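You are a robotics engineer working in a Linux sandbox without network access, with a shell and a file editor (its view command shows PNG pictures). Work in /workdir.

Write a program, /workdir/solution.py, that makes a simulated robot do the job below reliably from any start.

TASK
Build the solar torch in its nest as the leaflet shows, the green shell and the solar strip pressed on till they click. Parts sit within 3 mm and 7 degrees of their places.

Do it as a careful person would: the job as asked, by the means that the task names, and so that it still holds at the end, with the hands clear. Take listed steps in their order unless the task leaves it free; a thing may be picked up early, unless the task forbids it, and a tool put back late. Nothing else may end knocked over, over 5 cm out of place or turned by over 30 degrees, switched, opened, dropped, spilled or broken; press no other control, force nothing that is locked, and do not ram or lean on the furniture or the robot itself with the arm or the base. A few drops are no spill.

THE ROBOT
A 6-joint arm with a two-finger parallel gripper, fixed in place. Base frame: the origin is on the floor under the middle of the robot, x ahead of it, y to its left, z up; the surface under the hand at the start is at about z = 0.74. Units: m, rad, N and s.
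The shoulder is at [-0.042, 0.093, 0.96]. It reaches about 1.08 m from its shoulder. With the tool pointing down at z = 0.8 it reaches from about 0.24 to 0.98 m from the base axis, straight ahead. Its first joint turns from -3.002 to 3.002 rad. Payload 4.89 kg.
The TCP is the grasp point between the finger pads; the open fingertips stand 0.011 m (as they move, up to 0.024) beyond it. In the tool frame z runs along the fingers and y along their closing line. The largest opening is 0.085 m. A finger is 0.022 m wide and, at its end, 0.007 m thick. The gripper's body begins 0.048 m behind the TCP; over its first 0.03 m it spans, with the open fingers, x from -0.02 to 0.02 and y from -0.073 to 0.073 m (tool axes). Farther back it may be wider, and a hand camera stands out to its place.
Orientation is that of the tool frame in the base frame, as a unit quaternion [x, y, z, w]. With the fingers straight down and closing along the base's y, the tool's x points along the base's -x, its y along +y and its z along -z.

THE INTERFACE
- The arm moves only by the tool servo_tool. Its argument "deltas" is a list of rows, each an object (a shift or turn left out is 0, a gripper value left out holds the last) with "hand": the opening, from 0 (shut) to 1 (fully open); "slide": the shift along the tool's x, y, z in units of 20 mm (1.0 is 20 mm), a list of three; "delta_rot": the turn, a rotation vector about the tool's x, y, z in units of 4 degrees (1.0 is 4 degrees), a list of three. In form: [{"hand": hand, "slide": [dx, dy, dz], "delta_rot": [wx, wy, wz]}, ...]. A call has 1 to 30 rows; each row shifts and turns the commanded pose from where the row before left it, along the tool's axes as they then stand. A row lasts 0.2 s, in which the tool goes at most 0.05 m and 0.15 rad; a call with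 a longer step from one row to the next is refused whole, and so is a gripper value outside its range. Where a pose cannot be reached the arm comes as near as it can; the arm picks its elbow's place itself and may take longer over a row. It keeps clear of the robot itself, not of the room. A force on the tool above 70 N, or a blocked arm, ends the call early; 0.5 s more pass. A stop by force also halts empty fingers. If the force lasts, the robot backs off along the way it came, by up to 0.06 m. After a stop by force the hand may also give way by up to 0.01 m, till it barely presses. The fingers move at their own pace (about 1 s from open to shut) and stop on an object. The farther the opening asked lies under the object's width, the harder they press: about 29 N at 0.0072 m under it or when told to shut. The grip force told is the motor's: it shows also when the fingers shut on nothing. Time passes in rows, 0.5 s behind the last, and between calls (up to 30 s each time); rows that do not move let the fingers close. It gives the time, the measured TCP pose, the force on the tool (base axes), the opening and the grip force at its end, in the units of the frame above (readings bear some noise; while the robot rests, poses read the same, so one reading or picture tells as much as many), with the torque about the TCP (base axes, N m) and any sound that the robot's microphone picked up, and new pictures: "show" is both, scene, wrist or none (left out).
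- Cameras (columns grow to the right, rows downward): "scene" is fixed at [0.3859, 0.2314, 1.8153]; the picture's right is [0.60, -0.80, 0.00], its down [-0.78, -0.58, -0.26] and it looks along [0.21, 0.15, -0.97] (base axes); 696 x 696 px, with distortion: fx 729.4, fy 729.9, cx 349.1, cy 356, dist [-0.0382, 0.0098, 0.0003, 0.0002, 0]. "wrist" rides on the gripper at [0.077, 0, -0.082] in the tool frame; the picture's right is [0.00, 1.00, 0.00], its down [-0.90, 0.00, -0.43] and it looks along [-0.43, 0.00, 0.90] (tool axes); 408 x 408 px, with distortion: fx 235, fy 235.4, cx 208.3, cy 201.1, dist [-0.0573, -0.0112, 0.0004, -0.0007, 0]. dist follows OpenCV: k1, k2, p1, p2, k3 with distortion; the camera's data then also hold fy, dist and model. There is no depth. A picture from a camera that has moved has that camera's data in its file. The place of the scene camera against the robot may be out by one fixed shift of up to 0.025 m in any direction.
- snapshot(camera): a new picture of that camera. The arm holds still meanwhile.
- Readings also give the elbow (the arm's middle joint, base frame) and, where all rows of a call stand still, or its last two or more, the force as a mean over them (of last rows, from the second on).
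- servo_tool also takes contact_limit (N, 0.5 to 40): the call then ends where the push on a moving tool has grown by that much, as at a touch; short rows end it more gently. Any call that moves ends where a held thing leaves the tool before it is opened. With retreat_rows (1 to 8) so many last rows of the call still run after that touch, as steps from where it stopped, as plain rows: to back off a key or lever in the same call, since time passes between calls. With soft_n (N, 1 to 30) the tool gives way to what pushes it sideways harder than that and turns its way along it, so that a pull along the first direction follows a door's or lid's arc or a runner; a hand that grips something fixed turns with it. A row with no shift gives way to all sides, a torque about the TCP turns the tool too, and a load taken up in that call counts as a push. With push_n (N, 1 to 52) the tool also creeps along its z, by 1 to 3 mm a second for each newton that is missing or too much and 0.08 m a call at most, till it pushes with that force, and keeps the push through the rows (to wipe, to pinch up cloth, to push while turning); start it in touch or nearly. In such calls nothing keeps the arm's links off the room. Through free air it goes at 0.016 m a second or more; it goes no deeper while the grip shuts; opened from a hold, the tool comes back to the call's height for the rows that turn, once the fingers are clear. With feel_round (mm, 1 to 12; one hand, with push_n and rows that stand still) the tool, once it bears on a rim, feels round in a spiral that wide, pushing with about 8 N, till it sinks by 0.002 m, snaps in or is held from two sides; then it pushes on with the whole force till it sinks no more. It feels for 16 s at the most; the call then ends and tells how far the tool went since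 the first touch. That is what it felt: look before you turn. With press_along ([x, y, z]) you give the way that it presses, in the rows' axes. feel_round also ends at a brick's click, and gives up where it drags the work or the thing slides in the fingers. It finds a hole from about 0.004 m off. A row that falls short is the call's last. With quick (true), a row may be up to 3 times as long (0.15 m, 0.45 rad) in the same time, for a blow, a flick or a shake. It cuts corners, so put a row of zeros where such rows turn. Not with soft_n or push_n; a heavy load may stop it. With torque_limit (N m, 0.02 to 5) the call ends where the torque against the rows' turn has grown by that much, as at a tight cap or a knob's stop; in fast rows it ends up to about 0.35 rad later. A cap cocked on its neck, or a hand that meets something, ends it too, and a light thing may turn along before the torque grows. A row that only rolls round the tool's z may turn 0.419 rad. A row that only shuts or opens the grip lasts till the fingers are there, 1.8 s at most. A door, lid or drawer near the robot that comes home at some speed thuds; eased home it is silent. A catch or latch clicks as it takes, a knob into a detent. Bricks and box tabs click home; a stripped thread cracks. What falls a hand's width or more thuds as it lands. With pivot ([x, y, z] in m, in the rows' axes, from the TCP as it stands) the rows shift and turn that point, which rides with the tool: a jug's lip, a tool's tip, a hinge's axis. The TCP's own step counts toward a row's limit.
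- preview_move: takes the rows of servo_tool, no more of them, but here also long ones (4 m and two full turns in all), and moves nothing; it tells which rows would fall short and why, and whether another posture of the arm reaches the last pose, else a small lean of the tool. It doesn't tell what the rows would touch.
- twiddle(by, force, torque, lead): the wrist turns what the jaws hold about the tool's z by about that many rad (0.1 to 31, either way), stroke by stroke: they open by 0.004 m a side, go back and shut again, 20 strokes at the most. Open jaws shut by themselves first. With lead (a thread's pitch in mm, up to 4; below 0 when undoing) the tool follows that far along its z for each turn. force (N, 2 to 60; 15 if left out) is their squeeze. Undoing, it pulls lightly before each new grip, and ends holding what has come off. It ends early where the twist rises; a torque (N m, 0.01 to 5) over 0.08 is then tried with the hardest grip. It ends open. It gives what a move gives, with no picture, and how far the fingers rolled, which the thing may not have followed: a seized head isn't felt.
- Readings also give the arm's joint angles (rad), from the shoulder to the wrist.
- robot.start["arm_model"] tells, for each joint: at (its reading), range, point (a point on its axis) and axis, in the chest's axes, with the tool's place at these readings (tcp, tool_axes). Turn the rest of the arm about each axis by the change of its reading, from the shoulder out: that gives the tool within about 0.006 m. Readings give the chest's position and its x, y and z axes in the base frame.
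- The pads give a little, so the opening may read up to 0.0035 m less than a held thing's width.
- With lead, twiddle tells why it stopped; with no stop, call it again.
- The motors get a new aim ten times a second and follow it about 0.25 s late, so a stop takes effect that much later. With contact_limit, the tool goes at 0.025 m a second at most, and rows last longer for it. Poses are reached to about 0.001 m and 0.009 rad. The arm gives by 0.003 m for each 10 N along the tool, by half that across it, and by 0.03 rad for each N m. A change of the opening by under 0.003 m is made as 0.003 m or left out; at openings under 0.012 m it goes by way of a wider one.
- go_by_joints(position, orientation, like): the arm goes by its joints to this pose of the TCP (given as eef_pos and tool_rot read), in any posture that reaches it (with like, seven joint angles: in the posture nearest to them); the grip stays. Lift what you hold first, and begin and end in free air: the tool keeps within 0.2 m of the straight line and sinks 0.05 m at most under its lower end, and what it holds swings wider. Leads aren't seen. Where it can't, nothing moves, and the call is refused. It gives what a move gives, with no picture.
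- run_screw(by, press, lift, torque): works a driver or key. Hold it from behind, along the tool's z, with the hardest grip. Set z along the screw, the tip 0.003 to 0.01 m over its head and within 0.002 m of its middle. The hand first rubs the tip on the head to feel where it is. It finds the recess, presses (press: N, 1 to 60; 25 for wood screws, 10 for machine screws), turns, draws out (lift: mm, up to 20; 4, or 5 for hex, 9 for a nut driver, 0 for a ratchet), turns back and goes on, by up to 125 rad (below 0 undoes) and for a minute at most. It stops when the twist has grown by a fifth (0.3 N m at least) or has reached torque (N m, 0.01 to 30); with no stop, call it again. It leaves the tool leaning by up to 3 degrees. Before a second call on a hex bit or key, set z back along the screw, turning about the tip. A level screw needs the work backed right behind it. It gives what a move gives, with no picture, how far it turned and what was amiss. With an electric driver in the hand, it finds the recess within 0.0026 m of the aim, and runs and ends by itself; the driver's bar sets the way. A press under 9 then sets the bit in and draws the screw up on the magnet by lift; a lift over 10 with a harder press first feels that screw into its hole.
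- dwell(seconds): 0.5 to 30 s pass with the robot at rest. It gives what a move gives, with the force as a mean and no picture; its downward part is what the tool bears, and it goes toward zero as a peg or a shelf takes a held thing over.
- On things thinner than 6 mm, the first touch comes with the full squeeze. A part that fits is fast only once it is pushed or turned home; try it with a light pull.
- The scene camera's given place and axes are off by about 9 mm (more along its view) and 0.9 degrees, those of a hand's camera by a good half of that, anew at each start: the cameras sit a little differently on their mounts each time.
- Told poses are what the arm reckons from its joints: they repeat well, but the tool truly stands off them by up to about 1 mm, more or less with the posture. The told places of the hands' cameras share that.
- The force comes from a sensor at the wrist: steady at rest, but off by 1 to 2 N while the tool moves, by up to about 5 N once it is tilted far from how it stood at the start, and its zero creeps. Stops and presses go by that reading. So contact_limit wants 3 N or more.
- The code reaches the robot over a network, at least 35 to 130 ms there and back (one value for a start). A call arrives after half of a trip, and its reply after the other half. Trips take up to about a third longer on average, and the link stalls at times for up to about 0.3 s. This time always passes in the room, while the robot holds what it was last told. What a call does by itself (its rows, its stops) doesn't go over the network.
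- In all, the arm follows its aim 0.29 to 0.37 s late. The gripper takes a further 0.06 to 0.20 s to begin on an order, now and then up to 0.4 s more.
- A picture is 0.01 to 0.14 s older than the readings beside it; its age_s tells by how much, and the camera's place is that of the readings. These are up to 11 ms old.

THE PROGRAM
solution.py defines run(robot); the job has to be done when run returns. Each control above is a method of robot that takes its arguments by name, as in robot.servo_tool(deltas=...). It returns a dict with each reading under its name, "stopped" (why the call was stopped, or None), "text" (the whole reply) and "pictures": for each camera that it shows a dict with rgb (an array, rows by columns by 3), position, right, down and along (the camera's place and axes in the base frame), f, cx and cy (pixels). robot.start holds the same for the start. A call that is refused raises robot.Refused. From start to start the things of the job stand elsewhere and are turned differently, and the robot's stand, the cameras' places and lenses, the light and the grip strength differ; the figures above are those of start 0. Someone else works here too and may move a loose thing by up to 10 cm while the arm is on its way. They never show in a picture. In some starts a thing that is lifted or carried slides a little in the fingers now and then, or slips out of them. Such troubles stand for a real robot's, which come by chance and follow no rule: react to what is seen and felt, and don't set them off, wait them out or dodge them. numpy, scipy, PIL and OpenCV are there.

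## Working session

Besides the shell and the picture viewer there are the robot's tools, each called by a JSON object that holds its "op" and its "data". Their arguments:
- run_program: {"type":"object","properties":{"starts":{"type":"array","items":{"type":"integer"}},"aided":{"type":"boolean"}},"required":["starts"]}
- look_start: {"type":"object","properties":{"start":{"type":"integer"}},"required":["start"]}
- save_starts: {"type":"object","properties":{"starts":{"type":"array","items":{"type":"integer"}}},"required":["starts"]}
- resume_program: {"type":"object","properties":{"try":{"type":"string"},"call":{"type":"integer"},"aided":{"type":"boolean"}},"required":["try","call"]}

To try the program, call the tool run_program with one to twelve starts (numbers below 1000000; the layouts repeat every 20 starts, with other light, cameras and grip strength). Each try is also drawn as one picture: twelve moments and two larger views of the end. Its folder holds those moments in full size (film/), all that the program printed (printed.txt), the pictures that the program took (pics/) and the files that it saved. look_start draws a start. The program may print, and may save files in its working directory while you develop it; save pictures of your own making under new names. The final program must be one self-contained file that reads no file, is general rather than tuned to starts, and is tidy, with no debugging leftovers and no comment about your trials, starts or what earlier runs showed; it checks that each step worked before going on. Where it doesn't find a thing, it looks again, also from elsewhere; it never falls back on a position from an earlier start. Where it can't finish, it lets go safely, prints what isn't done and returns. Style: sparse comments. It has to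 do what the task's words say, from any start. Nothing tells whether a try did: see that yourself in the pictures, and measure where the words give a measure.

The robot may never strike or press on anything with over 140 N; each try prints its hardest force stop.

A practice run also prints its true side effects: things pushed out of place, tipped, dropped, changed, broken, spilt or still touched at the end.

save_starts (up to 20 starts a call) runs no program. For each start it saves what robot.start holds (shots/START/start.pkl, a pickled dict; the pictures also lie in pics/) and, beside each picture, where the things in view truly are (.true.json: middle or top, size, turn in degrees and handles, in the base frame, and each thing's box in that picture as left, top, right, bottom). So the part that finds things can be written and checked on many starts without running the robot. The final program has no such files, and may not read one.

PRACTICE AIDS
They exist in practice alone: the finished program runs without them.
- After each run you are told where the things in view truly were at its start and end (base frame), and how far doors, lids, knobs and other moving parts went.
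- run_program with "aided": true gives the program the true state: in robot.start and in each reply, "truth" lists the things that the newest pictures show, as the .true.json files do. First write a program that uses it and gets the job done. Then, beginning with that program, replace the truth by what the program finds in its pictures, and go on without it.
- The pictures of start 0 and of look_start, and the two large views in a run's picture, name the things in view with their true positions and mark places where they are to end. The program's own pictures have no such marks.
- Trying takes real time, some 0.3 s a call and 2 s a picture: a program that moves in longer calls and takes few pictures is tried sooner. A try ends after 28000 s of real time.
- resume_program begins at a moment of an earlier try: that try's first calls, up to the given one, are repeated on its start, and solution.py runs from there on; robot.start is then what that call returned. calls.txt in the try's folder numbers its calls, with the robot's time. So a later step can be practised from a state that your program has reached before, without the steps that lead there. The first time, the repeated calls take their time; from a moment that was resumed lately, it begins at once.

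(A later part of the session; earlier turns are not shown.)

{"op": "run_program", "data": {"starts": [124,125,126,127,128,129,130,131,132,133,134,135], "aided": true}}

```text
start 124: the program ran to its end; ended at 779 s after 216 calls; force stops 0; side effects: none; picture: runs/032_start124/film.png
truly, at the start (base frame, m): lower shell middle [0.419, 0.311, 0.75], turned -70.0 degrees; charging pin block middle [0.837, 0.241, 0.751], turned 138.0 degrees; torch battery middle [0.719, 0.371, 0.751], turned 109.0 degrees; circuit board middle [0.861, 0.166, 0.747], turned 73.0 degrees; switch block middle [0.604, 0.218, 0.75], turned -23.0 degrees; lamp cup middle [0.849, 0.067, 0.771], turned -135.0 degrees; round lens middle [0.805, 0.112, 0.771], turned -45.0 degrees; upper shell middle [0.541, 0.531, 0.754], turned -61.0 degrees; solar strip middle [0.918, -0.001, 0.76], turned -45.0 degrees
truly, at the end (base frame, m): lower shell middle [0.707, 0.267, 0.767], turned -45.0 degrees; upper shell middle [0.706, 0.267, 0.794], turned -46.0 degrees; solar strip middle [0.698, 0.275, 0.798], turned -46.0 degrees; leaflet middle [0.974, 0.385, 0.873], turned -42.0 degrees
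lower shell: INJECT lower shell left the tool
battery: INJECT battery left the tool
green shell: INJECT green shell left the tool
solar strip: INJECT solar strip left the tool
The torch is built.

start 125: the program ran to its end; ended at 905 s after 237 calls; force stops 0; side effects: none; picture: runs/032_start125/film.png
truly, at the start (base frame, m): lower shell middle [0.329, 0.386, 0.75], turned -40.0 degrees; charging pin block middle [0.616, 0.17, 0.751], turned 100.0 degrees; torch battery middle [0.813, 0.196, 0.751], turned 46.0 degrees; circuit board middle [0.685, -0.041, 0.747], turned -136.0 degrees; switch block middle [0.452, 0.379, 0.75], turned 103.0 degrees; lamp cup middle [0.743, 0.103, 0.771], turned -135.0 degrees; round lens middle [0.699, 0.147, 0.771], turned -45.0 degrees; upper shell middle [0.493, 0.519, 0.754], turned -67.0 degrees; solar strip middle [0.811, 0.038, 0.76], turned -40.0 degrees
truly, at the end (base frame, m): lower shell middle [0.6, 0.303, 0.767], turned -44.0 degrees; upper shell middle [0.599, 0.303, 0.794], turned -45.0 degrees; solar strip middle [0.591, 0.31, 0.798], turned -45.0 degrees; leaflet middle [0.851, 0.413, 0.873], turned -52.0 degrees
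lower shell: INJECT lower shell left the tool
switch: INJECT switch left the tool
lamp cup: INJECT lamp cup left the tool
green shell: INJECT green shell left the tool
The torch is built.

start 126: the program ran to its end; ended at 756 s after 242 calls; force stops 0; side effects: none; picture: runs/032_start126/film.png
truly, at the start (base frame, m): lower shell middle [0.493, 0.413, 0.75], turned -26.0 degrees; charging pin block middle [0.931, 0.147, 0.751], turned 132.0 degrees; torch battery middle [0.678, -0.078, 0.751], turned 45.0 degrees; circuit board middle [1.036, 0.073, 0.747], turned -54.0 degrees; switch block middle [0.533, 0.224, 0.75], turned 136.0 degrees; lamp cup middle [0.814, 0.032, 0.771], turned -135.0 degrees; round lens middle [0.769, 0.077, 0.771], turned -45.0 degrees; upper shell middle [0.787, 0.24, 0.754], turned 140.0 degrees; solar strip middle [0.885, -0.04, 0.76], turned -44.0 degrees
truly, at the end (base frame, m): upper shell middle [0.67, 0.232, 0.794], turned -46.0 degrees; solar strip middle [0.661, 0.24, 0.798], turned -45.0 degrees; leaflet middle [0.865, 0.436, 0.873], turned -46.0 degrees
lower shell: INJECT lower shell left the tool
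pin block: INJECT pin block left the tool
green shell: INJECT green shell left the tool
solar strip: INJECT solar strip left the tool
The torch is built.

start 127: the program ran to its end; ended at 712 s after 215 calls; force stops 0; side effects: none; picture: runs/032_start127/film.png
truly, at the start (base frame, m): lower shell middle [0.105, 0.532, 0.75], turned -19.0 degrees; charging pin block middle [0.498, 0.432, 0.751], turned 134.0 degrees; torch battery middle [0.538, 0.701, 0.751], turned 104.0 degrees; circuit board middle [0.432, 0.72, 0.747], turned -179.0 degrees; switch block middle [0.157, 0.649, 0.75], turned 139.0 degrees; lamp cup middle [0.503, 0.548, 0.771], turned -90.0 degrees; round lens middle [0.44, 0.548, 0.771], turned 0.0 degrees; upper shell middle [-0.102, 0.62, 0.754], turned -87.0 degrees; solar strip middle [0.6, 0.548, 0.76], turned 0.0 degrees
truly, at the end (base frame, m): lower shell middle [0.261, 0.587, 0.767], turned 0.0 degrees; upper shell middle [0.261, 0.588, 0.794], turned 0.0 degrees; solar strip middle [0.249, 0.589, 0.798], turned 0.0 degrees; leaflet middle [0.236, 0.885, 0.873], turned 0.0 degrees
circuit board: INJECT circuit board left the tool
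lens: INJECT lens left the tool
green shell: INJECT green shell left the tool
solar strip: INJECT solar strip left the tool
The torch is built.

start 128: the program ran to its end; ended at 849 s after 270 calls; force stops 0; side effects: none; picture: runs/032_start128/film.png
truly, at the start (base frame, m): lower shell middle [0.453, 0.362, 0.75], turned -69.0 degrees; charging pin block middle [0.649, 0.409, 0.751], turned -91.0 degrees; torch battery middle [0.996, 0.231, 0.751], turned 6.0 degrees; circuit board middle [0.943, -0.056, 0.747], turned 124.0 degrees; switch block middle [0.727, 0.168, 0.75], turned 10.0 degrees; lamp cup middle [0.779, 0.067, 0.771], turned -135.0 degrees; round lens middle [0.734, 0.112, 0.771], turned -45.0 degrees; upper shell middle [0.52, 0.478, 0.754], turned -36.0 degrees; solar strip middle [0.847, -0.001, 0.76], turned -45.0 degrees; leaflet middle [0.846, 0.46, 0.873], turned -47.0 degrees
truly, at the end (base frame, m): lower shell middle [0.635, 0.267, 0.767], turned -45.0 degrees; round lens middle [0.69, 0.211, 0.779], turned 43.0 degrees; upper shell middle [0.634, 0.266, 0.794], turned -46.0 degrees; solar strip middle [0.626, 0.274, 0.798], turned -46.0 degrees; leaflet middle [0.846, 0.46, 0.873], turned -47.0 degrees
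lower shell: INJECT lower shell left the tool
pin block: INJECT pin block left the tool
lens: INJECT lens left the tool
lens: it does not go in
green shell: INJECT green shell left the tool
The torch is built.

start 129: the program ran to its end; ended at 917 s after 272 calls; force stops 0; side effects: none; picture: runs/032_start129/film.png
truly, at the start (base frame, m): lower shell middle [0.449, 0.372, 0.75], turned -56.0 degrees; charging pin block middle [0.81, 0.24, 0.751], turned 105.0 degrees; torch battery middle [0.614, -0.073, 0.751], turned -107.0 degrees; circuit board middle [0.55, 0.152, 0.747], turned -55.0 degrees; switch block middle [0.689, 0.424, 0.75], turned 170.0 degrees; lamp cup middle [0.743, 0.103, 0.771], turned -135.0 degrees; round lens middle [0.699, 0.147, 0.771], turned -45.0 degrees; upper shell middle [0.396, 0.646, 0.754], turned -72.0 degrees; solar strip middle [0.808, 0.03, 0.76], turned -45.0 degrees
truly, at the end (base frame, m): upper shell middle [0.6, 0.303, 0.794], turned -45.0 degrees; solar strip middle [0.592, 0.311, 0.798], turned -45.0 degrees; leaflet middle [0.787, 0.525, 0.873], turned -43.0 degrees
pin block: INJECT pin block left the tool
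battery: INJECT battery left the tool
circuit board: INJECT circuit board left the tool
green shell: INJECT green shell left the tool
The torch is built.

start 130: the program ran to its end; ended at 843 s after 223 calls; force stops 0; side effects: none; picture: runs/032_start130/film.png
truly, at the start (base frame, m): lower shell middle [0.515, 0.247, 0.75], turned -33.0 degrees; charging pin block middle [0.917, 0.084, 0.751], turned -47.0 degrees; torch battery middle [0.823, 0.122, 0.751], turned 160.0 degrees; circuit board middle [0.77, 0.24, 0.747], turned -28.0 degrees; switch block middle [0.631, 0.12, 0.75], turned 63.0 degrees; lamp cup middle [0.814, 0.032, 0.771], turned -135.0 degrees; round lens middle [0.769, 0.077, 0.771], turned -45.0 degrees; upper shell middle [0.649, 0.381, 0.754], turned 127.0 degrees; solar strip middle [0.879, -0.034, 0.76], turned -42.0 degrees
truly, at the end (base frame, m): upper shell middle [0.67, 0.232, 0.794], turned -45.0 degrees; solar strip middle [0.662, 0.24, 0.798], turned -45.0 degrees; leaflet middle [0.845, 0.469, 0.873], turned -47.0 degrees
circuit board: INJECT circuit board left the tool
lamp cup: INJECT lamp cup left the tool
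green shell: INJECT green shell left the tool
solar strip: INJECT solar strip left the tool
The torch is built.

start 131: the program ran to its end; ended at 940 s after 273 calls; force stops 0; side effects: none; picture: runs/032_start131/film.png
truly, at the start (base frame, m): lower shell middle [0.45, 0.548, 0.75], turned -51.0 degrees; charging pin block middle [0.99, 0.118, 0.751], turned 139.0 degrees; torch battery middle [0.6, 0.255, 0.751], turned -6.0 degrees; circuit board middle [0.785, -0.009, 0.747], turned 77.0 degrees; switch block middle [0.434, 0.456, 0.75], turned 119.0 degrees; lamp cup middle [0.779, 0.138, 0.771], turned -135.0 degrees; round lens middle [0.734, 0.182, 0.771], turned -45.0 degrees; upper shell middle [0.513, 0.705, 0.754], turned -32.0 degrees; solar strip middle [0.85, 0.065, 0.76], turned -41.0 degrees; leaflet middle [0.749, 0.465, 0.873], turned -44.0 degrees
truly, at the end (base frame, m): lower shell middle [0.635, 0.337, 0.767], turned -45.0 degrees; upper shell middle [0.636, 0.338, 0.794], turned -45.0 degrees; solar strip middle [0.628, 0.346, 0.798], turned 135.0 degrees; leaflet middle [0.749, 0.465, 0.873], turned -44.0 degrees
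lower shell: INJECT lower shell left the tool
switch: INJECT switch left the tool
lens: INJECT lens left the tool
lens: something is in the fingers' way
solar strip: INJECT solar strip left the tool
The torch is built.

start 132: the program ran to its end; ended at 836 s after 249 calls; force stops 0; side effects: none; picture: runs/032_start132/film.png
truly, at the start (base frame, m): lower shell middle [0.35, 0.441, 0.75], turned -16.0 degrees; charging pin block middle [0.726, -0.058, 0.751], turned -40.0 degrees; torch battery middle [0.56, 0.167, 0.751], turned -38.0 degrees; circuit board middle [0.898, -0.025, 0.747], turned -80.0 degrees; switch block middle [0.65, 0.385, 0.75], turned 18.0 degrees; lamp cup middle [0.743, 0.103, 0.771], turned -135.0 degrees; round lens middle [0.699, 0.147, 0.771], turned -45.0 degrees; upper shell middle [0.446, 0.606, 0.754], turned -119.0 degrees; solar strip middle [0.812, 0.034, 0.76], turned -45.0 degrees
truly, at the end (base frame, m): lower shell middle [0.6, 0.304, 0.767], turned -44.0 degrees; round lens middle [0.655, 0.249, 0.779], turned 21.0 degrees; upper shell middle [0.599, 0.303, 0.794], turned -44.0 degrees; solar strip middle [0.591, 0.311, 0.798], turned -44.0 degrees; leaflet middle [0.823, 0.476, 0.873], turned -46.0 degrees
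lower shell: INJECT lower shell left the tool
battery: INJECT battery left the tool
switch: INJECT switch left the tool
lamp cup: INJECT lamp cup left the tool
The torch is built.

start 133: the program ran to its end; ended at 1281 s after 322 calls; force stops 0; side effects: none; picture: runs/032_start133/film.png
truly, at the start (base frame, m): lower shell middle [0.013, 0.549, 0.75], turned -2.0 degrees; charging pin block middle [0.126, 0.67, 0.751], turned 14.0 degrees; torch battery middle [0.463, 0.403, 0.751], turned 67.0 degrees; circuit board middle [0.14, 0.38, 0.747], turned -105.0 degrees; switch block middle [0.167, 0.659, 0.75], turned 103.0 degrees; lamp cup middle [0.453, 0.498, 0.771], turned -90.0 degrees; round lens middle [0.39, 0.498, 0.771], turned 0.0 degrees; upper shell middle [-0.112, 0.687, 0.754], turned -122.0 degrees; solar strip middle [0.55, 0.498, 0.76], turned 0.0 degrees
truly, at the end (base frame, m): lower shell middle [0.211, 0.537, 0.767], turned 0.0 degrees; upper shell middle [0.211, 0.538, 0.794], turned 0.0 degrees; solar strip middle [0.199, 0.538, 0.798], turned 0.0 degrees; leaflet middle [0.228, 0.819, 0.873], turned 1.0 degrees
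circuit board: INJECT circuit board left the tool
circuit board: stopped in row 5: the held thing left the tool; the commanded pose is now the measured one
switch: INJECT switch left the tool
green shell: INJECT green shell left the tool
solar strip: INJECT solar strip left the tool
solar strip: the fingers did not close on it
The torch is built.

start 134: the program ran to its end; ended at 59 s after 14 calls; force stops 0; side effects: none; picture: runs/032_start134/film.png
truly, at the start (base frame, m): lower shell middle [0.085, 0.465, 0.75], turned 12.0 degrees; charging pin block middle [0.477, 0.651, 0.751], turned 140.0 degrees; torch battery middle [0.582, 0.819, 0.751], turned -113.0 degrees; circuit board middle [0.675, 0.618, 0.747], turned -14.0 degrees; switch block middle [0.254, 0.663, 0.75], turned 177.0 degrees; lamp cup middle [0.503, 0.548, 0.771], turned -90.0 degrees; round lens middle [0.44, 0.548, 0.771], turned 0.0 degrees; upper shell middle [-0.044, 0.603, 0.754], turned -27.0 degrees; solar strip middle [0.6, 0.548, 0.76], turned 0.0 degrees
truly, at the end (base frame, m): lower shell middle [0.085, 0.465, 0.75], turned 12.0 degrees; charging pin block middle [0.477, 0.651, 0.751], turned 140.0 degrees; torch battery middle [0.582, 0.819, 0.751], turned -113.0 degrees; circuit board middle [0.675, 0.618, 0.747], turned -14.0 degrees; switch block middle [0.254, 0.663, 0.75], turned 177.0 degrees; lamp cup middle [0.503, 0.548, 0.771], turned -90.0 degrees; round lens middle [0.44, 0.548, 0.771], turned 0.0 degrees; upper shell middle [-0.044, 0.603, 0.754], turned -27.0 degrees; solar strip middle [0.6, 0.548, 0.76], turned 0.0 degrees; leaflet middle [0.271, 0.854, 0.873], turned 4.0 degrees
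survey: the nest was not found
Stopped: 'wrist'.
Not fitted: lower shell, pin block, battery, circuit board, switch, lamp cup, lens, green shell, solar strip

start 135: the program ran to its end; ended at 1743 s after 231 calls; force stops 0; side effects: pressed on wally- with the arm or base; picture: runs/032_start135/film.png
truly, at the start (base frame, m): lower shell middle [0.503, -0.023, 0.75], turned -104.0 degrees; charging pin block middle [0.718, -0.652, 0.751], turned -144.0 degrees; torch battery middle [0.615, -0.701, 0.751], turned -6.0 degrees; circuit board middle [0.451, -0.457, 0.747], turned 14.0 degrees; switch block middle [0.711, -0.223, 0.75], turned -4.0 degrees; lamp cup middle [0.548, -0.553, 0.771], turned 180.0 degrees; round lens middle [0.548, -0.49, 0.771], turned -90.0 degrees; upper shell middle [0.617, 0.026, 0.754], turned -78.0 degrees; solar strip middle [0.548, -0.647, 0.76], turned -95.0 degrees; leaflet middle [0.872, -0.239, 0.873], turned -88.0 degrees
truly, at the end (base frame, m): lower shell middle [0.587, -0.31, 0.767], turned -90.0 degrees; charging pin block middle [0.588, -0.241, 0.778], turned -90.0 degrees; torch battery middle [0.587, -0.277, 0.778], turned -91.0 degrees; circuit board middle [0.587, -0.317, 0.784], turned -90.0 degrees; switch block middle [0.615, -0.273, 0.758], turned -107.0 degrees; lamp cup middle [0.548, -0.553, 0.771], turned 180.0 degrees; round lens middle [0.548, -0.49, 0.771], turned -90.0 degrees; upper shell middle [0.617, 0.026, 0.754], turned -78.0 degrees; solar strip middle [0.548, -0.647, 0.76], turned -95.0 degrees
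lower shell: INJECT lower shell left the tool
battery: INJECT battery left the tool
circuit board: INJECT circuit board left the tool
switch: INJECT switch left the tool
Stopped: the arm ran into something.
Stopped: the arm ran into something.
Not fitted: switch, lamp cup, lens, green shell, solar strip
```

```bash
cd /workdir; ls; ls runs | tail -15; wc -l src/*; cat src/f_bench.py
```

```text
__pycache__
dev
pics
runs
shots
solution.py
src
start0
031_start121
031_start122
031_start123
032_start124
032_start125
032_start126
032_start127
032_start128
032_start129
032_start130
032_start131
032_start132
032_start133
032_start134
032_start135
   73 src/a_geometry.py
  265 src/b_shapes.py
  113 src/c_things.py
  439 src/d_vision.py
  150 src/e_arm.py
  183 src/f_bench.py
  466 src/g_job.py
 1689 total
# ---------------------------------------------------------------- finding things and moving among them

class Bench:
    """Knows where the things are and keeps the arm clear of them."""

    HIGH = 0.33  # over the top, above everything that stands on it
    LOOSE = 0.033  # height of the tallest loose part

    def __init__(self, robot):
        self.arm = Arm(robot)
        self.scene = robot.start["pictures"]["scene"]
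        self.parts = make_parts()
        self.nest, self.rack, self.leaflet = Thing("nest", nest()), Thing("rack", rack()), Thing("leaflet", leaflet())
        self.walls = Thing("walls", None)
        self.top, self.bounds = 0.74, None
        self.held = self.in_hand = None
        self.surveys = 0

    def others(self, *but):
        things = [self.nest, self.rack, self.leaflet, self.walls, *self.parts]
        return [thing for thing in things if thing.pose is not None and thing not in but]

    def clearance(self, tool, gap, things, floor=0.0):
        """The least distance of the arm and its load from the things, and from a floor over the top."""
        points = arm_points(tool, gap)
        if self.held:
            points = np.vstack([points, apply(tool @ self.in_hand, self.held.model.skin(6 * MM))])
        return min([points[:, 2].min() - self.top - floor] + [t.model.distance(apply(inv(t.pose), points)) for t in things])

    def free(self, tool, gap):
        return reachable(tool) and self.clearance(tool, gap, self.others(), self.LOOSE) > 0.01

    def open_above(self, tool, gap):
        return any(self.free(lifted(tool, self.top + height), gap) for height in np.arange(0.08, 0.4, 0.02))

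    def move(self, *goals, **options):
        if not self.arm.go(*goals, **options):
            raise Trouble(self.arm.reply["stopped"])

    def route(self, goal, gap):
        """The ends of the lowest free way across to over the goal, or None."""
        start, gaps = self.arm.aim, {self.arm.gap, self.arm.gap if gap is None else gap}
        for height in np.arange(min(start[2, 3], goal[2, 3]), self.top + 0.4, 0.01):
            a, b = lifted(start, height), lifted(goal, height)
            if all(self.free(pose, g) for pose in [a, b] + way(a, [b], 0.02) for g in gaps):
                return a, b
        return None

    def travel(self, goal, gap=None, **options):
        """Goes up, across and down to the goal."""
        ends = self.route(goal, gap)
        if not ends:
            raise Trouble("there is no free way")
        a, b = ends
        if gap is not None:
            self.move(a)
        self.move(a, a, b, b, goal, gap=gap, **options)

    def picture(self, tool):
        self.travel(tool, None if self.arm.gap > 0.08 else OPEN, rest=1, show=True)
        return self.arm.view()

    def look(self, point, turn, distance=0.16, tilt=0):
        """One picture of the point or none, from as near to the turn off its bearing and the tilt (degrees) as is free."""
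        changes = product((0, 20, -20, 40, -40, 70, -70), (0, 15, -15, -30, -45), (0, 0.025, 0.05, 0.09, 0.14))
        for yaw, lean, extra in sorted(changes, key=lambda c: abs(c[0]) / 40 + abs(c[1]) / 20 + c[2] / 0.04):
            tool = pointing(point, bearing(point) + (turn + yaw) * DEG, (tilt + lean) * DEG)
            tool = tool @ frame(-apply(self.arm.mount, (distance + extra) * Z))
            if self.free(tool, OPEN) and self.route(tool, OPEN):
                return [self.picture(tool)]
        return []

    def overlook(self, point, turn, tilt):
        """A picture from high up, with the wrist over the point."""
        centre = (*point[:2], self.top + self.HIGH + 0.242 * np.cos(tilt * DEG))
        tool = pointing(centre, bearing(point) + turn * DEG, tilt * DEG) @ frame(0.242 * Z)
        self.rise()
        return self.picture(tool)

    def rise(self):
        for height in np.arange(self.top + self.HIGH, self.arm.aim[2, 3] + 0.01, -0.02):
            if reachable(lifted(self.arm.aim, height)):
                return self.move(lifted(self.arm.aim, height))

    def find_nest(self):
        """Looks from over the middle of what the scene camera shows of the bench."""
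        scene = View(self.scene, frame(9 * Z), OPEN, frame(-9 * Z) @ camera_pose(self.scene))
        plan = Plan([scene], (*scene.eye[:2], self.top), 1.5, 0.02, [])
        middle = plan.points[plan.bare.ravel()].mean(0)
        found = []
        for tilt, turn in product((30, 10), (0, 90, -90, 150)):
            view = self.overlook(middle, turn, tilt)
            plan = Plan([view], (*view.eye[:2], self.top), 0.5, 0.006, [])
            for point in blobs(self.nest, plan)[:4]:
                pose = search(self.nest, [view], point, 0.04, [], [Z], 1)[0][1]
                for way_round in (pose, pose @ frame(turn=np.pi * Z)):
                    found.append(fit(self.nest.model, [view], way_round, [], (5, 5, 1), (0.1, 0.1, 3))[::-1])
            quality, self.nest.pose = best(found)
            note("nest", quality)
            if quality > 0.74:
                return
        if quality < 0.55:
            raise Trouble("the nest was not found")

    def panorama(self):
        """Pictures of the whole bench, from other sides each time."""
        turns = np.arange(-150, 151, 60) + (0, 15, -15)[self.surveys % 3] * np.array([0, 1, 1, 1, 1, 0])
        self.surveys += 1
        return [self.overlook(self.nest.middle, turn, 35) for turn in turns[::1 if roll_of(self.arm.aim) > 0 else -1]]

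    def find_furniture(self, views):
        """The bench's edges, the walls to its left and behind it, and the leaflet that stands behind the nest."""
        plan = Plan(views, self.nest.pose[:3, 3], 0.8, 0.008, [self.nest])
        _, labels, stats, _ = cv2.connectedComponentsWithStats(cv2.morphologyEx(np.uint8(plan.bare), cv2.MORPH_OPEN, np.ones((5, 5))))
        points = apply(inv(self.nest.pose), plan.points[labels.ravel() == 1 + stats[1:, cv2.CC_STAT_AREA].argmax()])
        self.bounds = points.min(0)[:2], points.max(0)[:2]
        self.walls.model, self.walls.pose = corner(self.bounds[0][0] / MM, self.bounds[1][1] / MM), self.nest.pose
        found, others = [], self.others(self.leaflet)
        for x, y in product((-0.12, 0.12), (0.18, 0.28)):
            point = apply(self.nest.pose, (x, y, 0))
            near = nearest(views, point)
            poses = [self.leaflet.resting(Z, yaw_of(self.nest.pose) + yaw * DEG, point) for yaw in range(-36, 37, 6)]
            pose = match_colours(self.leaflet, near, poses, 0.15, others, 40)[0][2]
            found.append(refine(self.leaflet, near, refine(self.leaflet, near, pose, others)[1], others))
        self.leaflet.pose = best(found)[1]
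        note("leaflet", [f[0] for f in found], self.bounds)

    def calibrate(self):
        stations = [(135, 0, -0.06), (45, 20, 0.06), (-45, 0, 0.06), (-135, 20, -0.06)][::1 if roll_of(self.arm.aim) < 0 else -1]
        views = [v for turn, tilt, x in stations for v in self.look(apply(self.nest.pose, (x, 0, 0.015)), turn, 0.19, tilt)]
        if len(views) < 3:
            raise Trouble("the nest can't be seen from close by")
        # All views share this matrix, so the earlier ones are corrected too.
        self.arm.mount[:], self.nest.pose, quality = calibrate(self.nest, views)
        self.top = self.nest.pose[2, 3]
        note("calibrated", quality, self.nest.pose[:3, 3], yaw_of(self.nest.pose) / DEG)
        if quality < 0.5:
            raise Trouble("the camera could not be calibrated")
        return views

    def on_bench(self, point, margin=0.0):
        local = apply(inv(self.nest.pose), point)[:2]
        return (local > self.bounds[0] + margin).all() and (local < self.bounds[1] - margin).all()

    def find(self, thing, views, refuted=()):
        """The thing's likeliest pose on the bench by its colours and shape, or None."""
        others, radius, found = self.others(thing), thing.model.radius, []
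        plan = Plan(views, self.nest.pose[:3, 3] + 0.008 * Z, 0.72, max(radius / 12, 0.003), others)
        points = [point - 0.008 * Z for point in blobs(thing, plan) if self.on_bench(point)]
        for point in sorted(points, key=lambda p: not self.on_bench(p, 0.03))[:20]:
            merit, pose = search(thing, nearest(views, point), point, 0.6 * radius + 0.005, others, thing.ups)[0]
            found.append((merit - 0.4 * sum(np.linalg.norm(point - p) < 0.02 for p in refuted), pose))
            if found[-1][0] > 0.95:
                break
        note("find", thing, [f[0] for f in found])
        return best(found)[1]

    def racked(self, part):
        return self.rack.pose @ frame(np.array(RACK_PLACES[part.name]) * MM)

    def survey(self):
        """Finds everything, and calibrates the camera on the way."""
        self.arm.mount = find_mount(self.arm.view())
        self.find_nest()
        views = self.panorama()
        self.find_furniture(views)
        views += self.calibrate()
        self.rack.pose = self.find(self.rack, views)
        if self.rack.pose is None:
            raise Trouble("the rack was not found")
        strip, shares = self.parts[-1], []
        for self.rack.pose in (self.rack.pose, self.rack.pose @ frame(turn=np.pi * Z)):
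            near = nearest(views, self.rack.middle)
            shares.append((match_colours(strip, near, [self.racked(strip)], 0.015, self.others())[0][1], self.rack.pose))
        self.rack.pose = best(shares)[1]
        note("rack", [s[0] for s in shares])
        for part in self.parts:
            part.pose = self.racked(part) if part.name in RACK_PLACES else None
        for part in sorted((part for part in self.parts if part.pose is None), key=lambda p: -p.model.radius):
            part.pose = self.find(part, views)
        return True
```

```bash
cd /workdir; cat src/d_vision.py
```

```text
# ---------------------------------------------------------------- vision

# Mean and spread of each colour: log brightness against the table's, red - green, yellow - blue.
PALETTE = np.array([
    [(0.0, -0.22, -0.29), (0.5, 0.06, 0.075)],
    [(-0.7, 0.0, -0.02), (0.36, 0.07, 0.09)],
    [(0.3, 0.03, 0.05), (0.36, 0.055, 0.075)],
    [(-0.25, 0.8, 0.5), (0.45, 0.3, 0.19)],
    [(-0.2, 0.28, 1.08), (0.5, 0.13, 0.27)],
    [(-0.15, -1.25, 0.75), (0.4, 0.35, 0.24)],
    [(-0.6, -0.46, 0.13), (0.4, 0.19, 0.13)],
    [(0.1, 0.24, 0.41), (0.4, 0.07, 0.1)],
    [(-1.15, -0.05, -0.33), (0.3, 0.1, 0.27)],
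    [(0.25, -0.02, -0.01), (0.25, 0.1, 0.14)],
    [(0.1, 0.05, 0.3), (0.6, 0.15, 0.3)],
], np.float32)


class View:
    """A picture of the wrist camera, with the hand's pose and opening."""

    def __init__(self, picture, tool, gap, mount):
        self.tool, self.gap, self.mount = tool, gap, mount
        rgb = np.asarray(picture["rgb"], np.float32)
        self.size = np.array(rgb.shape[1::-1])
        self.focal = np.array([picture["f"], picture.get("fy", picture["f"])])
        self.centre = np.array([picture["cx"], picture["cy"]])
        self.dist = np.array(picture.get("dist", np.zeros(5)), float)
        mix = np.array([[1 / 3, 1 / 3, 1 / 3], [1, -1, 0], [0.5, 0.5, -1]], np.float32)
        self.image = rgb @ mix.T * np.float32([1, 0.7, 0.8])
        tones = cv2.GaussianBlur(rgb, (0, 0), 0.7) @ mix.T
        level = tones[..., :1] + 10
        tones = np.dstack([np.log(level), tones[..., 1:] / level])
        table = (np.abs(tones[..., 1:] - PALETTE[TABLE, 0, 1:]) < 0.11).all(2)
        if table.sum() > 500:
            usual = np.median(tones[table], axis=0)
            tones -= usual - PALETTE[TABLE, 0]
            share = cv2.blur(np.float32(table), (121, 121))
            tones[..., 0] -= 0.7 * cv2.blur(tones[..., 0] * table, (121, 121)) / (share + 0.05)
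        else:
            tones[..., 0] -= np.median(tones[..., 0])
        self.tones = tones

    @property
    def pose(self):
        return self.tool @ self.mount

    @property
    def eye(self):
        return self.pose[:3, 3]

    def project(self, points):
        """Pixels of points in the camera's frame."""
        x, y = (points[:, :2] / np.maximum(points[:, 2:], 1e-4)).T
        k1, k2, p1, p2, k3 = self.dist
        r = np.minimum(x * x + y * y, 2.2)
        gain = 1 + r * (k1 + r * (k2 + r * k3))
        return self.centre + self.focal * np.stack([x * gain + 2 * p1 * x * y + p2 * (r + 2 * x * x),
                                                    y * gain + p1 * (r + 2 * y * y) + 2 * p2 * x * y], 1)

    def inside(self, pixels):
        return ((pixels > 3) & (pixels < self.size - 4)).all(1)

    def masked(self, points, margin):
        """Which points are behind the gripper."""
        return gripper(round(self.gap / MM)).hits(self.tool, self.eye, points, margin)[0] < 1

    def sees(self, point):
        return self.inside(self.project(apply(inv(self.pose), [point])))[0] and not self.masked([point], 3 * MM)[0]


def camera_pose(picture):
    return from_axes(picture["position"], unit(np.array(picture["down"])), unit(np.array(picture["along"])))


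def sample(image, pixels):
    pixels = np.asarray(pixels, np.float32)
    return cv2.remap(image, pixels[..., 0], pixels[..., 1], cv2.INTER_CUBIC, borderMode=cv2.BORDER_REPLICATE)


class Edges:
    """A model's visible edges, each point paired with an edge of the picture within reach (pixels)."""

    SPACING = 2.0

    def __init__(self, view, model, seen, reach, hidden):
        self.view = view
        points, directions, worth = model.outline(inv(seen)[:3, 3], self.SPACING / view.focal[0])
        local = apply(seen, points)
        pixels = view.project(local)
        keep = view.inside(pixels) & (local[:, 2] > 0.02) & ~hidden(apply(view.pose, local))
        self.points, pixels = points[keep], pixels[keep]
        along = unit(view.project(apply(seen, self.points + 1e-4 * directions[keep])) - pixels)
        self.normals = along @ np.array([[0, 1], [-1, 0]])
        self.targets, self.weights, self.clear = pixels, np.zeros(len(pixels)), np.zeros(len(pixels))
        if len(pixels) == 0:
            return
        across = np.abs(self.normals @ pixels.T - (self.normals * pixels).sum(1, keepdims=True))
        beside = np.abs(along @ pixels.T - (along * pixels).sum(1, keepdims=True)) < 0.6 * self.SPACING
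        self.clear = worth[keep] * np.interp(np.where(beside & (across > 0.35), across, 99).min(1), [1.6, 3.2], [0.1, 1])
        steps = np.arange(-np.ceil(reach) - 1.5, np.ceil(reach) + 1.6, 0.5)
        path = pixels[:, None] + self.normals[:, None] * steps[:, None]
        profile = sum(sample(view.image, path + along[:, None] * t) for t in (-0.9, 0, 0.9)) / 3
        slope = np.linalg.norm(profile[:, 3:] - profile[:, :-3], axis=2) / 1.5
        where, inner = (steps[3:] + steps[:-3]) / 2, slope[:, 1:-1]
        peaks = (inner >= slope[:, :-2]) & (inner > slope[:, 2:])
        appeal = peaks * np.sqrt(inner) * np.exp(-0.5 * (where[1:-1] / (0.7 * reach)) ** 2)
        peak, rows = appeal.argmax(1) + 1, np.arange(len(pixels))
        left, top, right = (slope[rows, peak + i] for i in (-1, 0, 1))
        offset = where[peak] + 0.25 * np.clip((left - right) / np.minimum(left - 2 * top + right, -1e-6), -1, 1)
        self.targets = pixels + self.normals * offset[:, None]
        self.weights = self.clear * (appeal.max(1) > 0) * np.interp(top, [2.5, 6, 14], [0, 0.6, 1])

    def errors(self, seen):
        return ((self.view.project(apply(seen, self.points)) - self.targets) * self.normals).sum(1)


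def solve(terms, spread, reaches):
    """The unknowns that lay the models on the pictures' edges, and the share of edges that then match.

    A term is (view, model, its pose in the camera's frame as a function of the unknowns, test for hidden points).
    """
    spread = np.array(spread, float)
    x = np.zeros(len(spread))
    for reach in reaches:
        matches = [(Edges(view, model, seen(x), reach, hidden), seen) for view, model, seen, hidden in terms]
        for _ in range(2):
            hessian, gradient = np.diag(spread ** -2), x / spread ** 2
            for edges, seen in matches:
                error = edges.errors(seen(x))
                slopes = np.array([edges.errors(seen(x + step)) - error for step in 1e-6 * np.eye(len(x))]) / 1e-6
                weight = edges.weights / (1 + (error / (0.35 * reach)) ** 2) ** 2
                hessian, gradient = hessian + slopes * weight @ slopes.T, gradient + slopes @ (weight * error)
            x = x - np.linalg.solve(hessian, gradient)
    matched = sum(edges.weights @ np.exp(-0.5 * (edges.errors(seen(x)) / 0.6) ** 2) for edges, seen in matches)
    return x, matched / (sum(edges.clear.sum() for edges, _ in matches) + 5)


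def best(found):
    return max(found, key=lambda item: item[0], default=(-1, None))


def nothing(points):
    return np.zeros(len(points), bool)


def hidden_by(view, others):
    def hidden(points):
        out = view.masked(points, 0.7 * MM)
        for other in others:
            out |= other.model.hits(other.pose, view.eye, points, -2 * MM * other.model.hollow.any())[0] < 0.995
        return out

    return hidden


def fit(model, views, pose, others, shift, turn, reaches=(4, 3, 2, 1.5), axes=np.eye(3)):
    """Refines a pose by edges; shift (mm) and turn (degrees) tell how far off it may be along the axes."""
    centre = frame(model.middle)

    def placed(x):
        return moved(pose @ centre, axes @ x[:3], axes @ x[3:]) @ inv(centre)

    terms = [(v, model, lambda x, back=inv(v.pose): back @ placed(x), hidden_by(v, others)) for v in views]
    x, quality = solve(terms, np.r_[np.multiply(shift, MM), np.multiply(turn, DEG)], reaches)
    return placed(x), quality


def grain(image, faint):
    """The direction of the edges as vectors of twice their angle; an edge of that faintness counts half."""
    dx, dy = (cv2.Sobel(image, -1, *order, scale=1 / 8).reshape(*image.shape[:2], -1) for order in ((1, 0), (0, 1)))
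    xx, yy, xy = (dx * dx).sum(2), (dy * dy).sum(2), (dx * dy).sum(2)
    return np.dstack([xx - yy, 2 * xy]) / (xx + yy + faint ** 2)[..., None]


class Plan:
    """Pictures laid on a level plane, with the evidence for each colour against what is known to be there."""

    def __init__(self, views, centre, half, step, others):
        self.eye, self.centre, self.step = views[0].eye, np.array(centre, float), step
        self.half = int(np.ceil(half / step))
        side = np.arange(-self.half, self.half + 1) * step
        shape = (len(side), len(side))
        self.points = (self.centre + side[None, :, None] * X + side[:, None, None] * Y).reshape(-1, 3)
        sums = np.zeros((len(self.points), ANY + 2), np.float32)
        for view in views:
            pixels = view.project(apply(inv(view.pose), self.points))
            cells = np.flatnonzero(view.inside(pixels))
            cells = cells[~view.masked(self.points[cells], 1.5 * MM)]
            depth, behind = np.full(len(cells), np.inf), np.full(len(cells), TABLE)
            for other in others:
                share, colour = other.model.hits(other.pose, view.eye, self.points[cells], 0.5 * step)
                share = np.maximum(share, 1.001 * other.model.hollow.any())
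                behind, depth = np.where(share < depth, colour, behind), np.minimum(share, depth)
            free = (depth > 1) & (behind != ANY)
            tones = sample(view.tones, pixels.reshape(*shape, 2)).reshape(-1, 1, 3)[cells[free]]
            likeness = np.exp(-0.4 * (((tones - PALETTE[:, 0]) / PALETTE[:, 1]) ** 2).sum(2))
            known = likeness[np.arange(len(tones)), behind[free]][:, None]
            floor = np.maximum(known, 0.06)
            sums[cells[free]] += np.c_[(likeness - floor) / (likeness + floor), np.clip(1 - known / 0.12, 0, 1), np.ones(len(tones))]
        means = (sums / np.maximum(sums[:, -1:], 1)).reshape(*shape, -1)
        self.evidence, self.stray = means[..., :ANY], means[..., ANY]
        self.bare = (means[..., -1] > 0) & (self.stray < 0.1)
        self.grain = grain(sample(view.image, pixels.reshape(*shape, 2)), 4) * means[..., -1:]

    def point(self, column, row):
        return self.centre + np.array([column - self.half, row - self.half, 0]) * self.step

    def own(self, model):
        return self.evidence[..., np.setdiff1d(model.colours, ANY)].max(2).clip(0)

    def paint(self, model, pose, half):
        """The model's colours on the middle of the plane, and -1 beside it."""
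        points = apply(pose, model.points)
        rays = points - self.eye
        spots = self.eye + rays * ((self.centre[2] - self.eye[2]) / np.minimum(rays[:, 2:], -0.02))
        spots = np.int32(((spots - self.centre)[:, :2] / self.step + half) * 16)
        canvas = np.full((2 * half + 1,) * 2, -1, np.int16)
        order = [-np.linalg.norm(rays[solid].mean(0)) if model.colours[i] != ANY else -9 for i, solid in enumerate(model.solids)]
        order[0] = min(order[0], -8) if model.colours[0] == BOARD and pose[2, 2] > 0.5 else order[0]
        for i in np.argsort(order):
            corners = spots[model.solids[i]]
            if model.shiny[i]:
                cv2.fillConvexPoly(canvas, cv2.convexHull(corners), ANY, cv2.LINE_8, 4)
                corners = corners[np.argsort(points[model.solids[i], 2])[-4:]]
            cv2.fillConvexPoly(canvas, cv2.convexHull(corners), int(model.colours[i]), cv2.LINE_8, 4)
        return canvas

    def scores(self, model, pose, half, odd):
        """How well the model explains the plane at each shift, less what is odd round it; and its area."""
        canvas = self.paint(model, pose, half)
        body = np.uint8(canvas >= 0)
        ring = np.float32(cv2.dilate(body, np.ones((7, 7))) > cv2.dilate(body, np.ones((3, 3))))
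        total = -cv2.matchTemplate(odd, ring, cv2.TM_CCORR)
        for colour in np.setdiff1d(model.colours, ANY):
            total += cv2.matchTemplate(np.ascontiguousarray(self.evidence[..., colour]), np.float32(canvas == colour), cv2.TM_CCORR)
        outline = cv2.matchTemplate(self.grain, grain(cv2.GaussianBlur(np.float32(canvas + 1), (3, 3), 0), 0.2), cv2.TM_CCORR)
        return total, outline, ((canvas >= 0) & (canvas != ANY)).sum()


def match_colours(thing, views, poses, reach, others, cells=16):
    """Slides each pose about by up to reach; gives (gain in m2, share of the thing that matches, pose), best first."""
    model = thing.model
    step, half = model.radius / cells, int(1.5 * cells) + 3
    centre = np.mean([apply(pose, model.middle) for pose in poses], axis=0)
    plans = [Plan([view], centre, reach + half * step, step, others) for view in views]
    odds = [0.6 * plan.own(model) + 0.4 * plan.stray for plan in plans]
    found = []
    for pose in poses:
        colours, outline, area = (sum(a) for a in zip(*(plan.scores(model, pose, half, odd) for plan, odd in zip(plans, odds))))
        total = colours + 0.25 * cells * outline
        row, column = np.unravel_index(total.argmax(), total.shape)
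        shift = plans[0].point(column + half, row + half) - centre
        found.append((total.max() * step ** 2, colours[row, column] / (area + 1), moved(pose, shift)))
    return sorted(found, key=lambda item: -item[0])


def blobs(thing, plan):
    """The likeliest places for a thing on a plane."""
    own, size = plan.own(thing.model), thing.model.radius / plan.step
    bump = cv2.GaussianBlur(own, (0, 0), 0.4 * size) - 0.8 * cv2.GaussianBlur(np.maximum(own, plan.stray), (0, 0), size)
    rows, columns = np.nonzero((bump == cv2.dilate(bump, np.ones((int(size) + 2,) * 2))) & (bump > 0.03))
    return [plan.point(columns[i], rows[i]) for i in np.argsort(-bump[rows, columns])]


def find_mount(view):
    """The camera's pose on the hand, roughly, from the fingers in one picture."""
    pads, seen = finger_pads(view.gap), inv(view.mount)
    edges = Edges(view, pads, seen, 1, nothing)
    grey = cv2.GaussianBlur(np.log(view.image[..., 0] + 10), (0, 0), 1.5)
    slope = np.dstack([cv2.Sobel(grey, -1, 1, 0), cv2.Sobel(grey, -1, 0, 1)])

    def contrast(shift):
        pixels = view.project(apply(seen, edges.points) - shift).round().astype(int).clip(0, view.size - 1)
        return np.sqrt(np.abs((slope[pixels[:, 1], pixels[:, 0]] * edges.normals).sum(1))).mean()

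    side, deep = np.arange(-19.5, 20, 1.5) * MM, np.arange(-27, 28, 3) * MM
    rough = view.mount @ frame(max(np.array(list(product(side, side, deep))), key=contrast))
    term = (view, pads, lambda x: inv(rough @ frame(x[:3], x[3:])), nothing)
    x, _ = solve([term], [0.005] * 3 + [0.004] * 3, (4, 3, 2, 1.5))
    return rough @ frame(x[:3], x[3:])


def calibrate(thing, views):
    """The camera's pose on the hand and the thing's pose, from the fingers and from views all round the thing."""
    mount = views[0].mount

    def camera(x):
        return mount @ frame(x[:3], x[3:6])

    def placed(x):
        return moved(thing.pose, x[6:9], x[9:])

    terms = [(v, thing.model, lambda x, v=v: inv(v.tool @ camera(x)) @ placed(x), hidden_by(v, [])) for v in views]
    terms.append((views[0], finger_pads(views[0].gap), lambda x: inv(camera(x)), nothing))
    x, quality = solve(terms, [0.004] * 3 + [0.015] * 3 + [0.005] * 3 + [0.0005, 0.0005, 0.02], (9, 7, 5, 4, 3, 2, 1.5))
    return camera(x), placed(x), quality


def nearest(views, point):
    return sorted(views, key=lambda v: np.linalg.norm(v.eye - point) + (not v.sees(point + 0.01 * Z)))[:3]


def slide(thing, views, pose, others):
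    """The best match of colours with a small turn and shift."""
    radius, centre = thing.model.radius, frame(thing.model.middle)
    poses = [moved(pose @ centre, turn=yaw * DEG * Z) @ inv(centre) for yaw in range(-6, 7, 2)]
    return match_colours(thing, views, poses, min(0.4 * radius, 0.02 + 0.1 * radius), others, 22 if radius < 0.04 else 44)[0]


def refine(thing, views, pose, others):
    """Fits a resting thing's place and heading, by colours and then by edges; gives (merit, pose)."""
    _, share, pose = slide(thing, views, pose, others)
    side = thing.model.radius / MM / 20 + 1.5
    pose, quality = fit(thing.model, views, pose, others, (side, side, 0.5), (0.5, 0.5, 8), (6, 4, 3, 2, 1.5))
    return quality * np.interp(share, [0, 0.15], [0.3, 1]) + share, pose


def distinct(thing, poses, count, angle=35):
    """The first of the poses that differ clearly."""
    kept = []
    for pose in poses:
        gaps = (apart(thing.like(pose, other), other) for other in kept)
        if len(kept) < count and all(turn > angle * DEG or shift > 0.5 * thing.model.radius for shift, turn in gaps):
            kept.append(pose)
    return kept


def search(thing, views, point, reach, others, ups, tries=2):
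    """Poses of the thing resting near the point, with their merits, the best first."""
    poses = [thing.resting(up, yaw * DEG, point) for up in ups for yaw in range(0, 360, 10)]
    kept = distinct(thing, [match[2] for match in match_colours(thing, views, poses, reach, others)], tries)
    return sorted((refine(thing, views, pose, others) for pose in kept), key=lambda item: -item[0])


def cover(thing, views, pose, others):
    """The share of the thing's outline in which its colours show."""
    step, shown = thing.model.radius / 22, [[0]]
    for view in views:
        plan = Plan([view], apply(pose, thing.model.middle), 36 * step, step, others)
        canvas = plan.paint(thing.model, pose, plan.half)
        rows, columns = np.nonzero((canvas >= 0) & (canvas != ANY))
        shown.append(plan.evidence[rows, columns, canvas[rows, columns]].clip(0))
    return np.concatenate(shown).mean()


def polish(thing, views, pose, others, resting=False, hops=3):
    """Fits close pictures, also from all round the pose, since edges can pair up wrongly; gives (merit, pose)."""
    def attempt(start):
        return fit(thing.model, views, start, others, shift, turn, (3, 2.5, 2, 1.5), axes)[::-1]

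    axes, thin = flat(Z, yaw_of(pose))[:3, :3], thing.model.high[2] < 3 * MM
    shift, turn = ((1.5, 1.5, 0.5), (0.5, 0.5, 3)) if resting else ((1.5, 1.5, 1.5), (3, 3, 3))
    turn = np.multiply(turn, (0.02 if thin else 1, 1, 1))
    found = attempt(pose)
    for _ in range(hops):
        better = best(attempt(moved(found[1], step * MM * axis)) for axis in axes.T[:3 - resting] for step in (2.2, -2.2))
        if better[0] < found[0] + 0.02:
            break
        found = better
    quality, pose = found
    share = cover(thing, views, pose, others)
    return quality * np.interp(share, [0.03, 0.15], [0, 1]) + 0.2 * share, pose


def duel(thing, views, pose, rival, others):
    """How much the colours speak for the rival where it differs from the pose, from -2 to 2."""
    step, votes = thing.model.radius / 30, [np.zeros(50)]
    for view in views:
        plan = Plan([view], apply(pose, thing.model.middle), 56 * step, step, others)
        evidence = np.dstack([plan.evidence, np.zeros((*plan.stray.shape, 2))])
        one, two = (plan.paint(thing.model, p, plan.half) for p in (pose, rival))
        cells = np.nonzero((one != two) & (one != ANY) & (two != ANY))
        votes.append(evidence[(*cells, two[cells])] - evidence[(*cells, one[cells])])
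    return np.concatenate(votes).mean()


def settle(thing, views, found, others):
    """The best of the poses found; edges say little about which way round or up it is, so the colours decide that."""
    (merit, pose), centre = best(found), frame(thing.model.middle)
    for rival in [item[1] for item in found if item[0] > merit - 0.15]:
        if apart(thing.like(rival, pose), pose)[1] > 60 * DEG and duel(thing, views, pose, rival, others) > 0.15:
            pose = rival
    twin = pose @ centre @ frame(turn=np.pi * Z) @ inv(centre)
    return polish(thing, views, twin, others, True)[1] if duel(thing, views, pose, twin, others) > 0.15 else pose


def possible(thing, pose, others, top):
    """Whether the thing could lie so without cutting into the bench's top or another thing."""
    points = apply(pose, thing.model.skin(thing.model.radius / 5))
    for other in others:
        local = apply(inv(other.pose), points)
        if other.model.hollow.any():
            depths = other.model.distances(local[local[:, 2] < -5 * MM])
            if depths.min(initial=0) < -2.5 * MM and depths.max() > 0:
                return False
        elif other.model.distance(local, 0.001) < -(6 if other.seat else 3.5) * MM:
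            return False
        elif thing.symmetry == other.symmetry == ROUND and other.model.distance(local.mean(0)[None]) < 0:
            return False
    return points[:, 2].min() > top - 3.5 * MM


def propped(thing, pose, others):
    points = apply(pose, thing.model.skin(thing.model.radius / 10))
    return any(other.model.distance(apply(inv(other.pose), points)) < 3 * MM for other in others)


def rummage(thing, views, point, reach, others):
    """Poses of the thing lying anyhow on others, over a point of the bench's top."""
    count = np.arange(0.5, 50)
    height, around = 1 - count / 25, count * 2.39996
    ups = np.c_[np.sqrt(1 - height ** 2)[:, None] * np.c_[np.cos(around), np.sin(around)], height]
    if thing.symmetry == ROUND:
        ups = [(np.sin(pitch * DEG), 0, np.cos(pitch * DEG)) for pitch in range(-84, 90, 14)]
    elif thing.model.radius > 0.04:
        ups = [np.add(up, (x, y, 0)) for x, y, up in product((0, 0.25, -0.25), (0, 0.5, -0.5), thing.ups)]
    turns = [thing.resting(up, yaw * DEG, point) for up in ups for yaw in range(0, 360, 20 if thing.model.radius < 0.04 else 8)]
    matches = []
    for height in np.arange(0.01, 0.07, 0.008):
        poses = [moved(pose, point + height * Z - apply(pose, thing.model.middle)) for pose in turns]
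        poses = [pose for pose in poses if apply(pose, thing.model.points)[:, 2].min() > point[2] - 0.006]
        if poses:
            matches += [m for m in match_colours(thing, views, poses, reach, others, 11)[:80] if possible(thing, m[2], others, point[2])]
    return distinct(thing, [match[2] for match in sorted(matches, key=lambda item: -item[0])], 60, 18)


def shortlist(thing, views, poses, others, top):
    """Fits rough poses in all six ways, and the best few again with some turns; their merit is cut for that freedom."""
    centre, found = frame(thing.model.middle), []
    for hops in (0, 1, 2):
        poses = [fit(thing.model, views, pose, others, (3, 3, 4), (12, 12, 12), (7, 5, 4, 3))[0] for pose in poses]
        found += [polish(thing, views, pose, others, hops=hops) for pose in poses if possible(thing, pose, others, top)]
        found.sort(key=lambda item: -item[0])
        poses = [pose @ centre @ frame(turn=turn * DEG * axis) @ inv(centre)
                 for pose in distinct(thing, [item[1] for item in found], 4 - 2 * hops) for axis in (X, Y, Z) for turn in (12, -12)]
    return [(merit - 0.06, pose) for merit, pose in found[:4] if propped(thing, pose, others)]
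```

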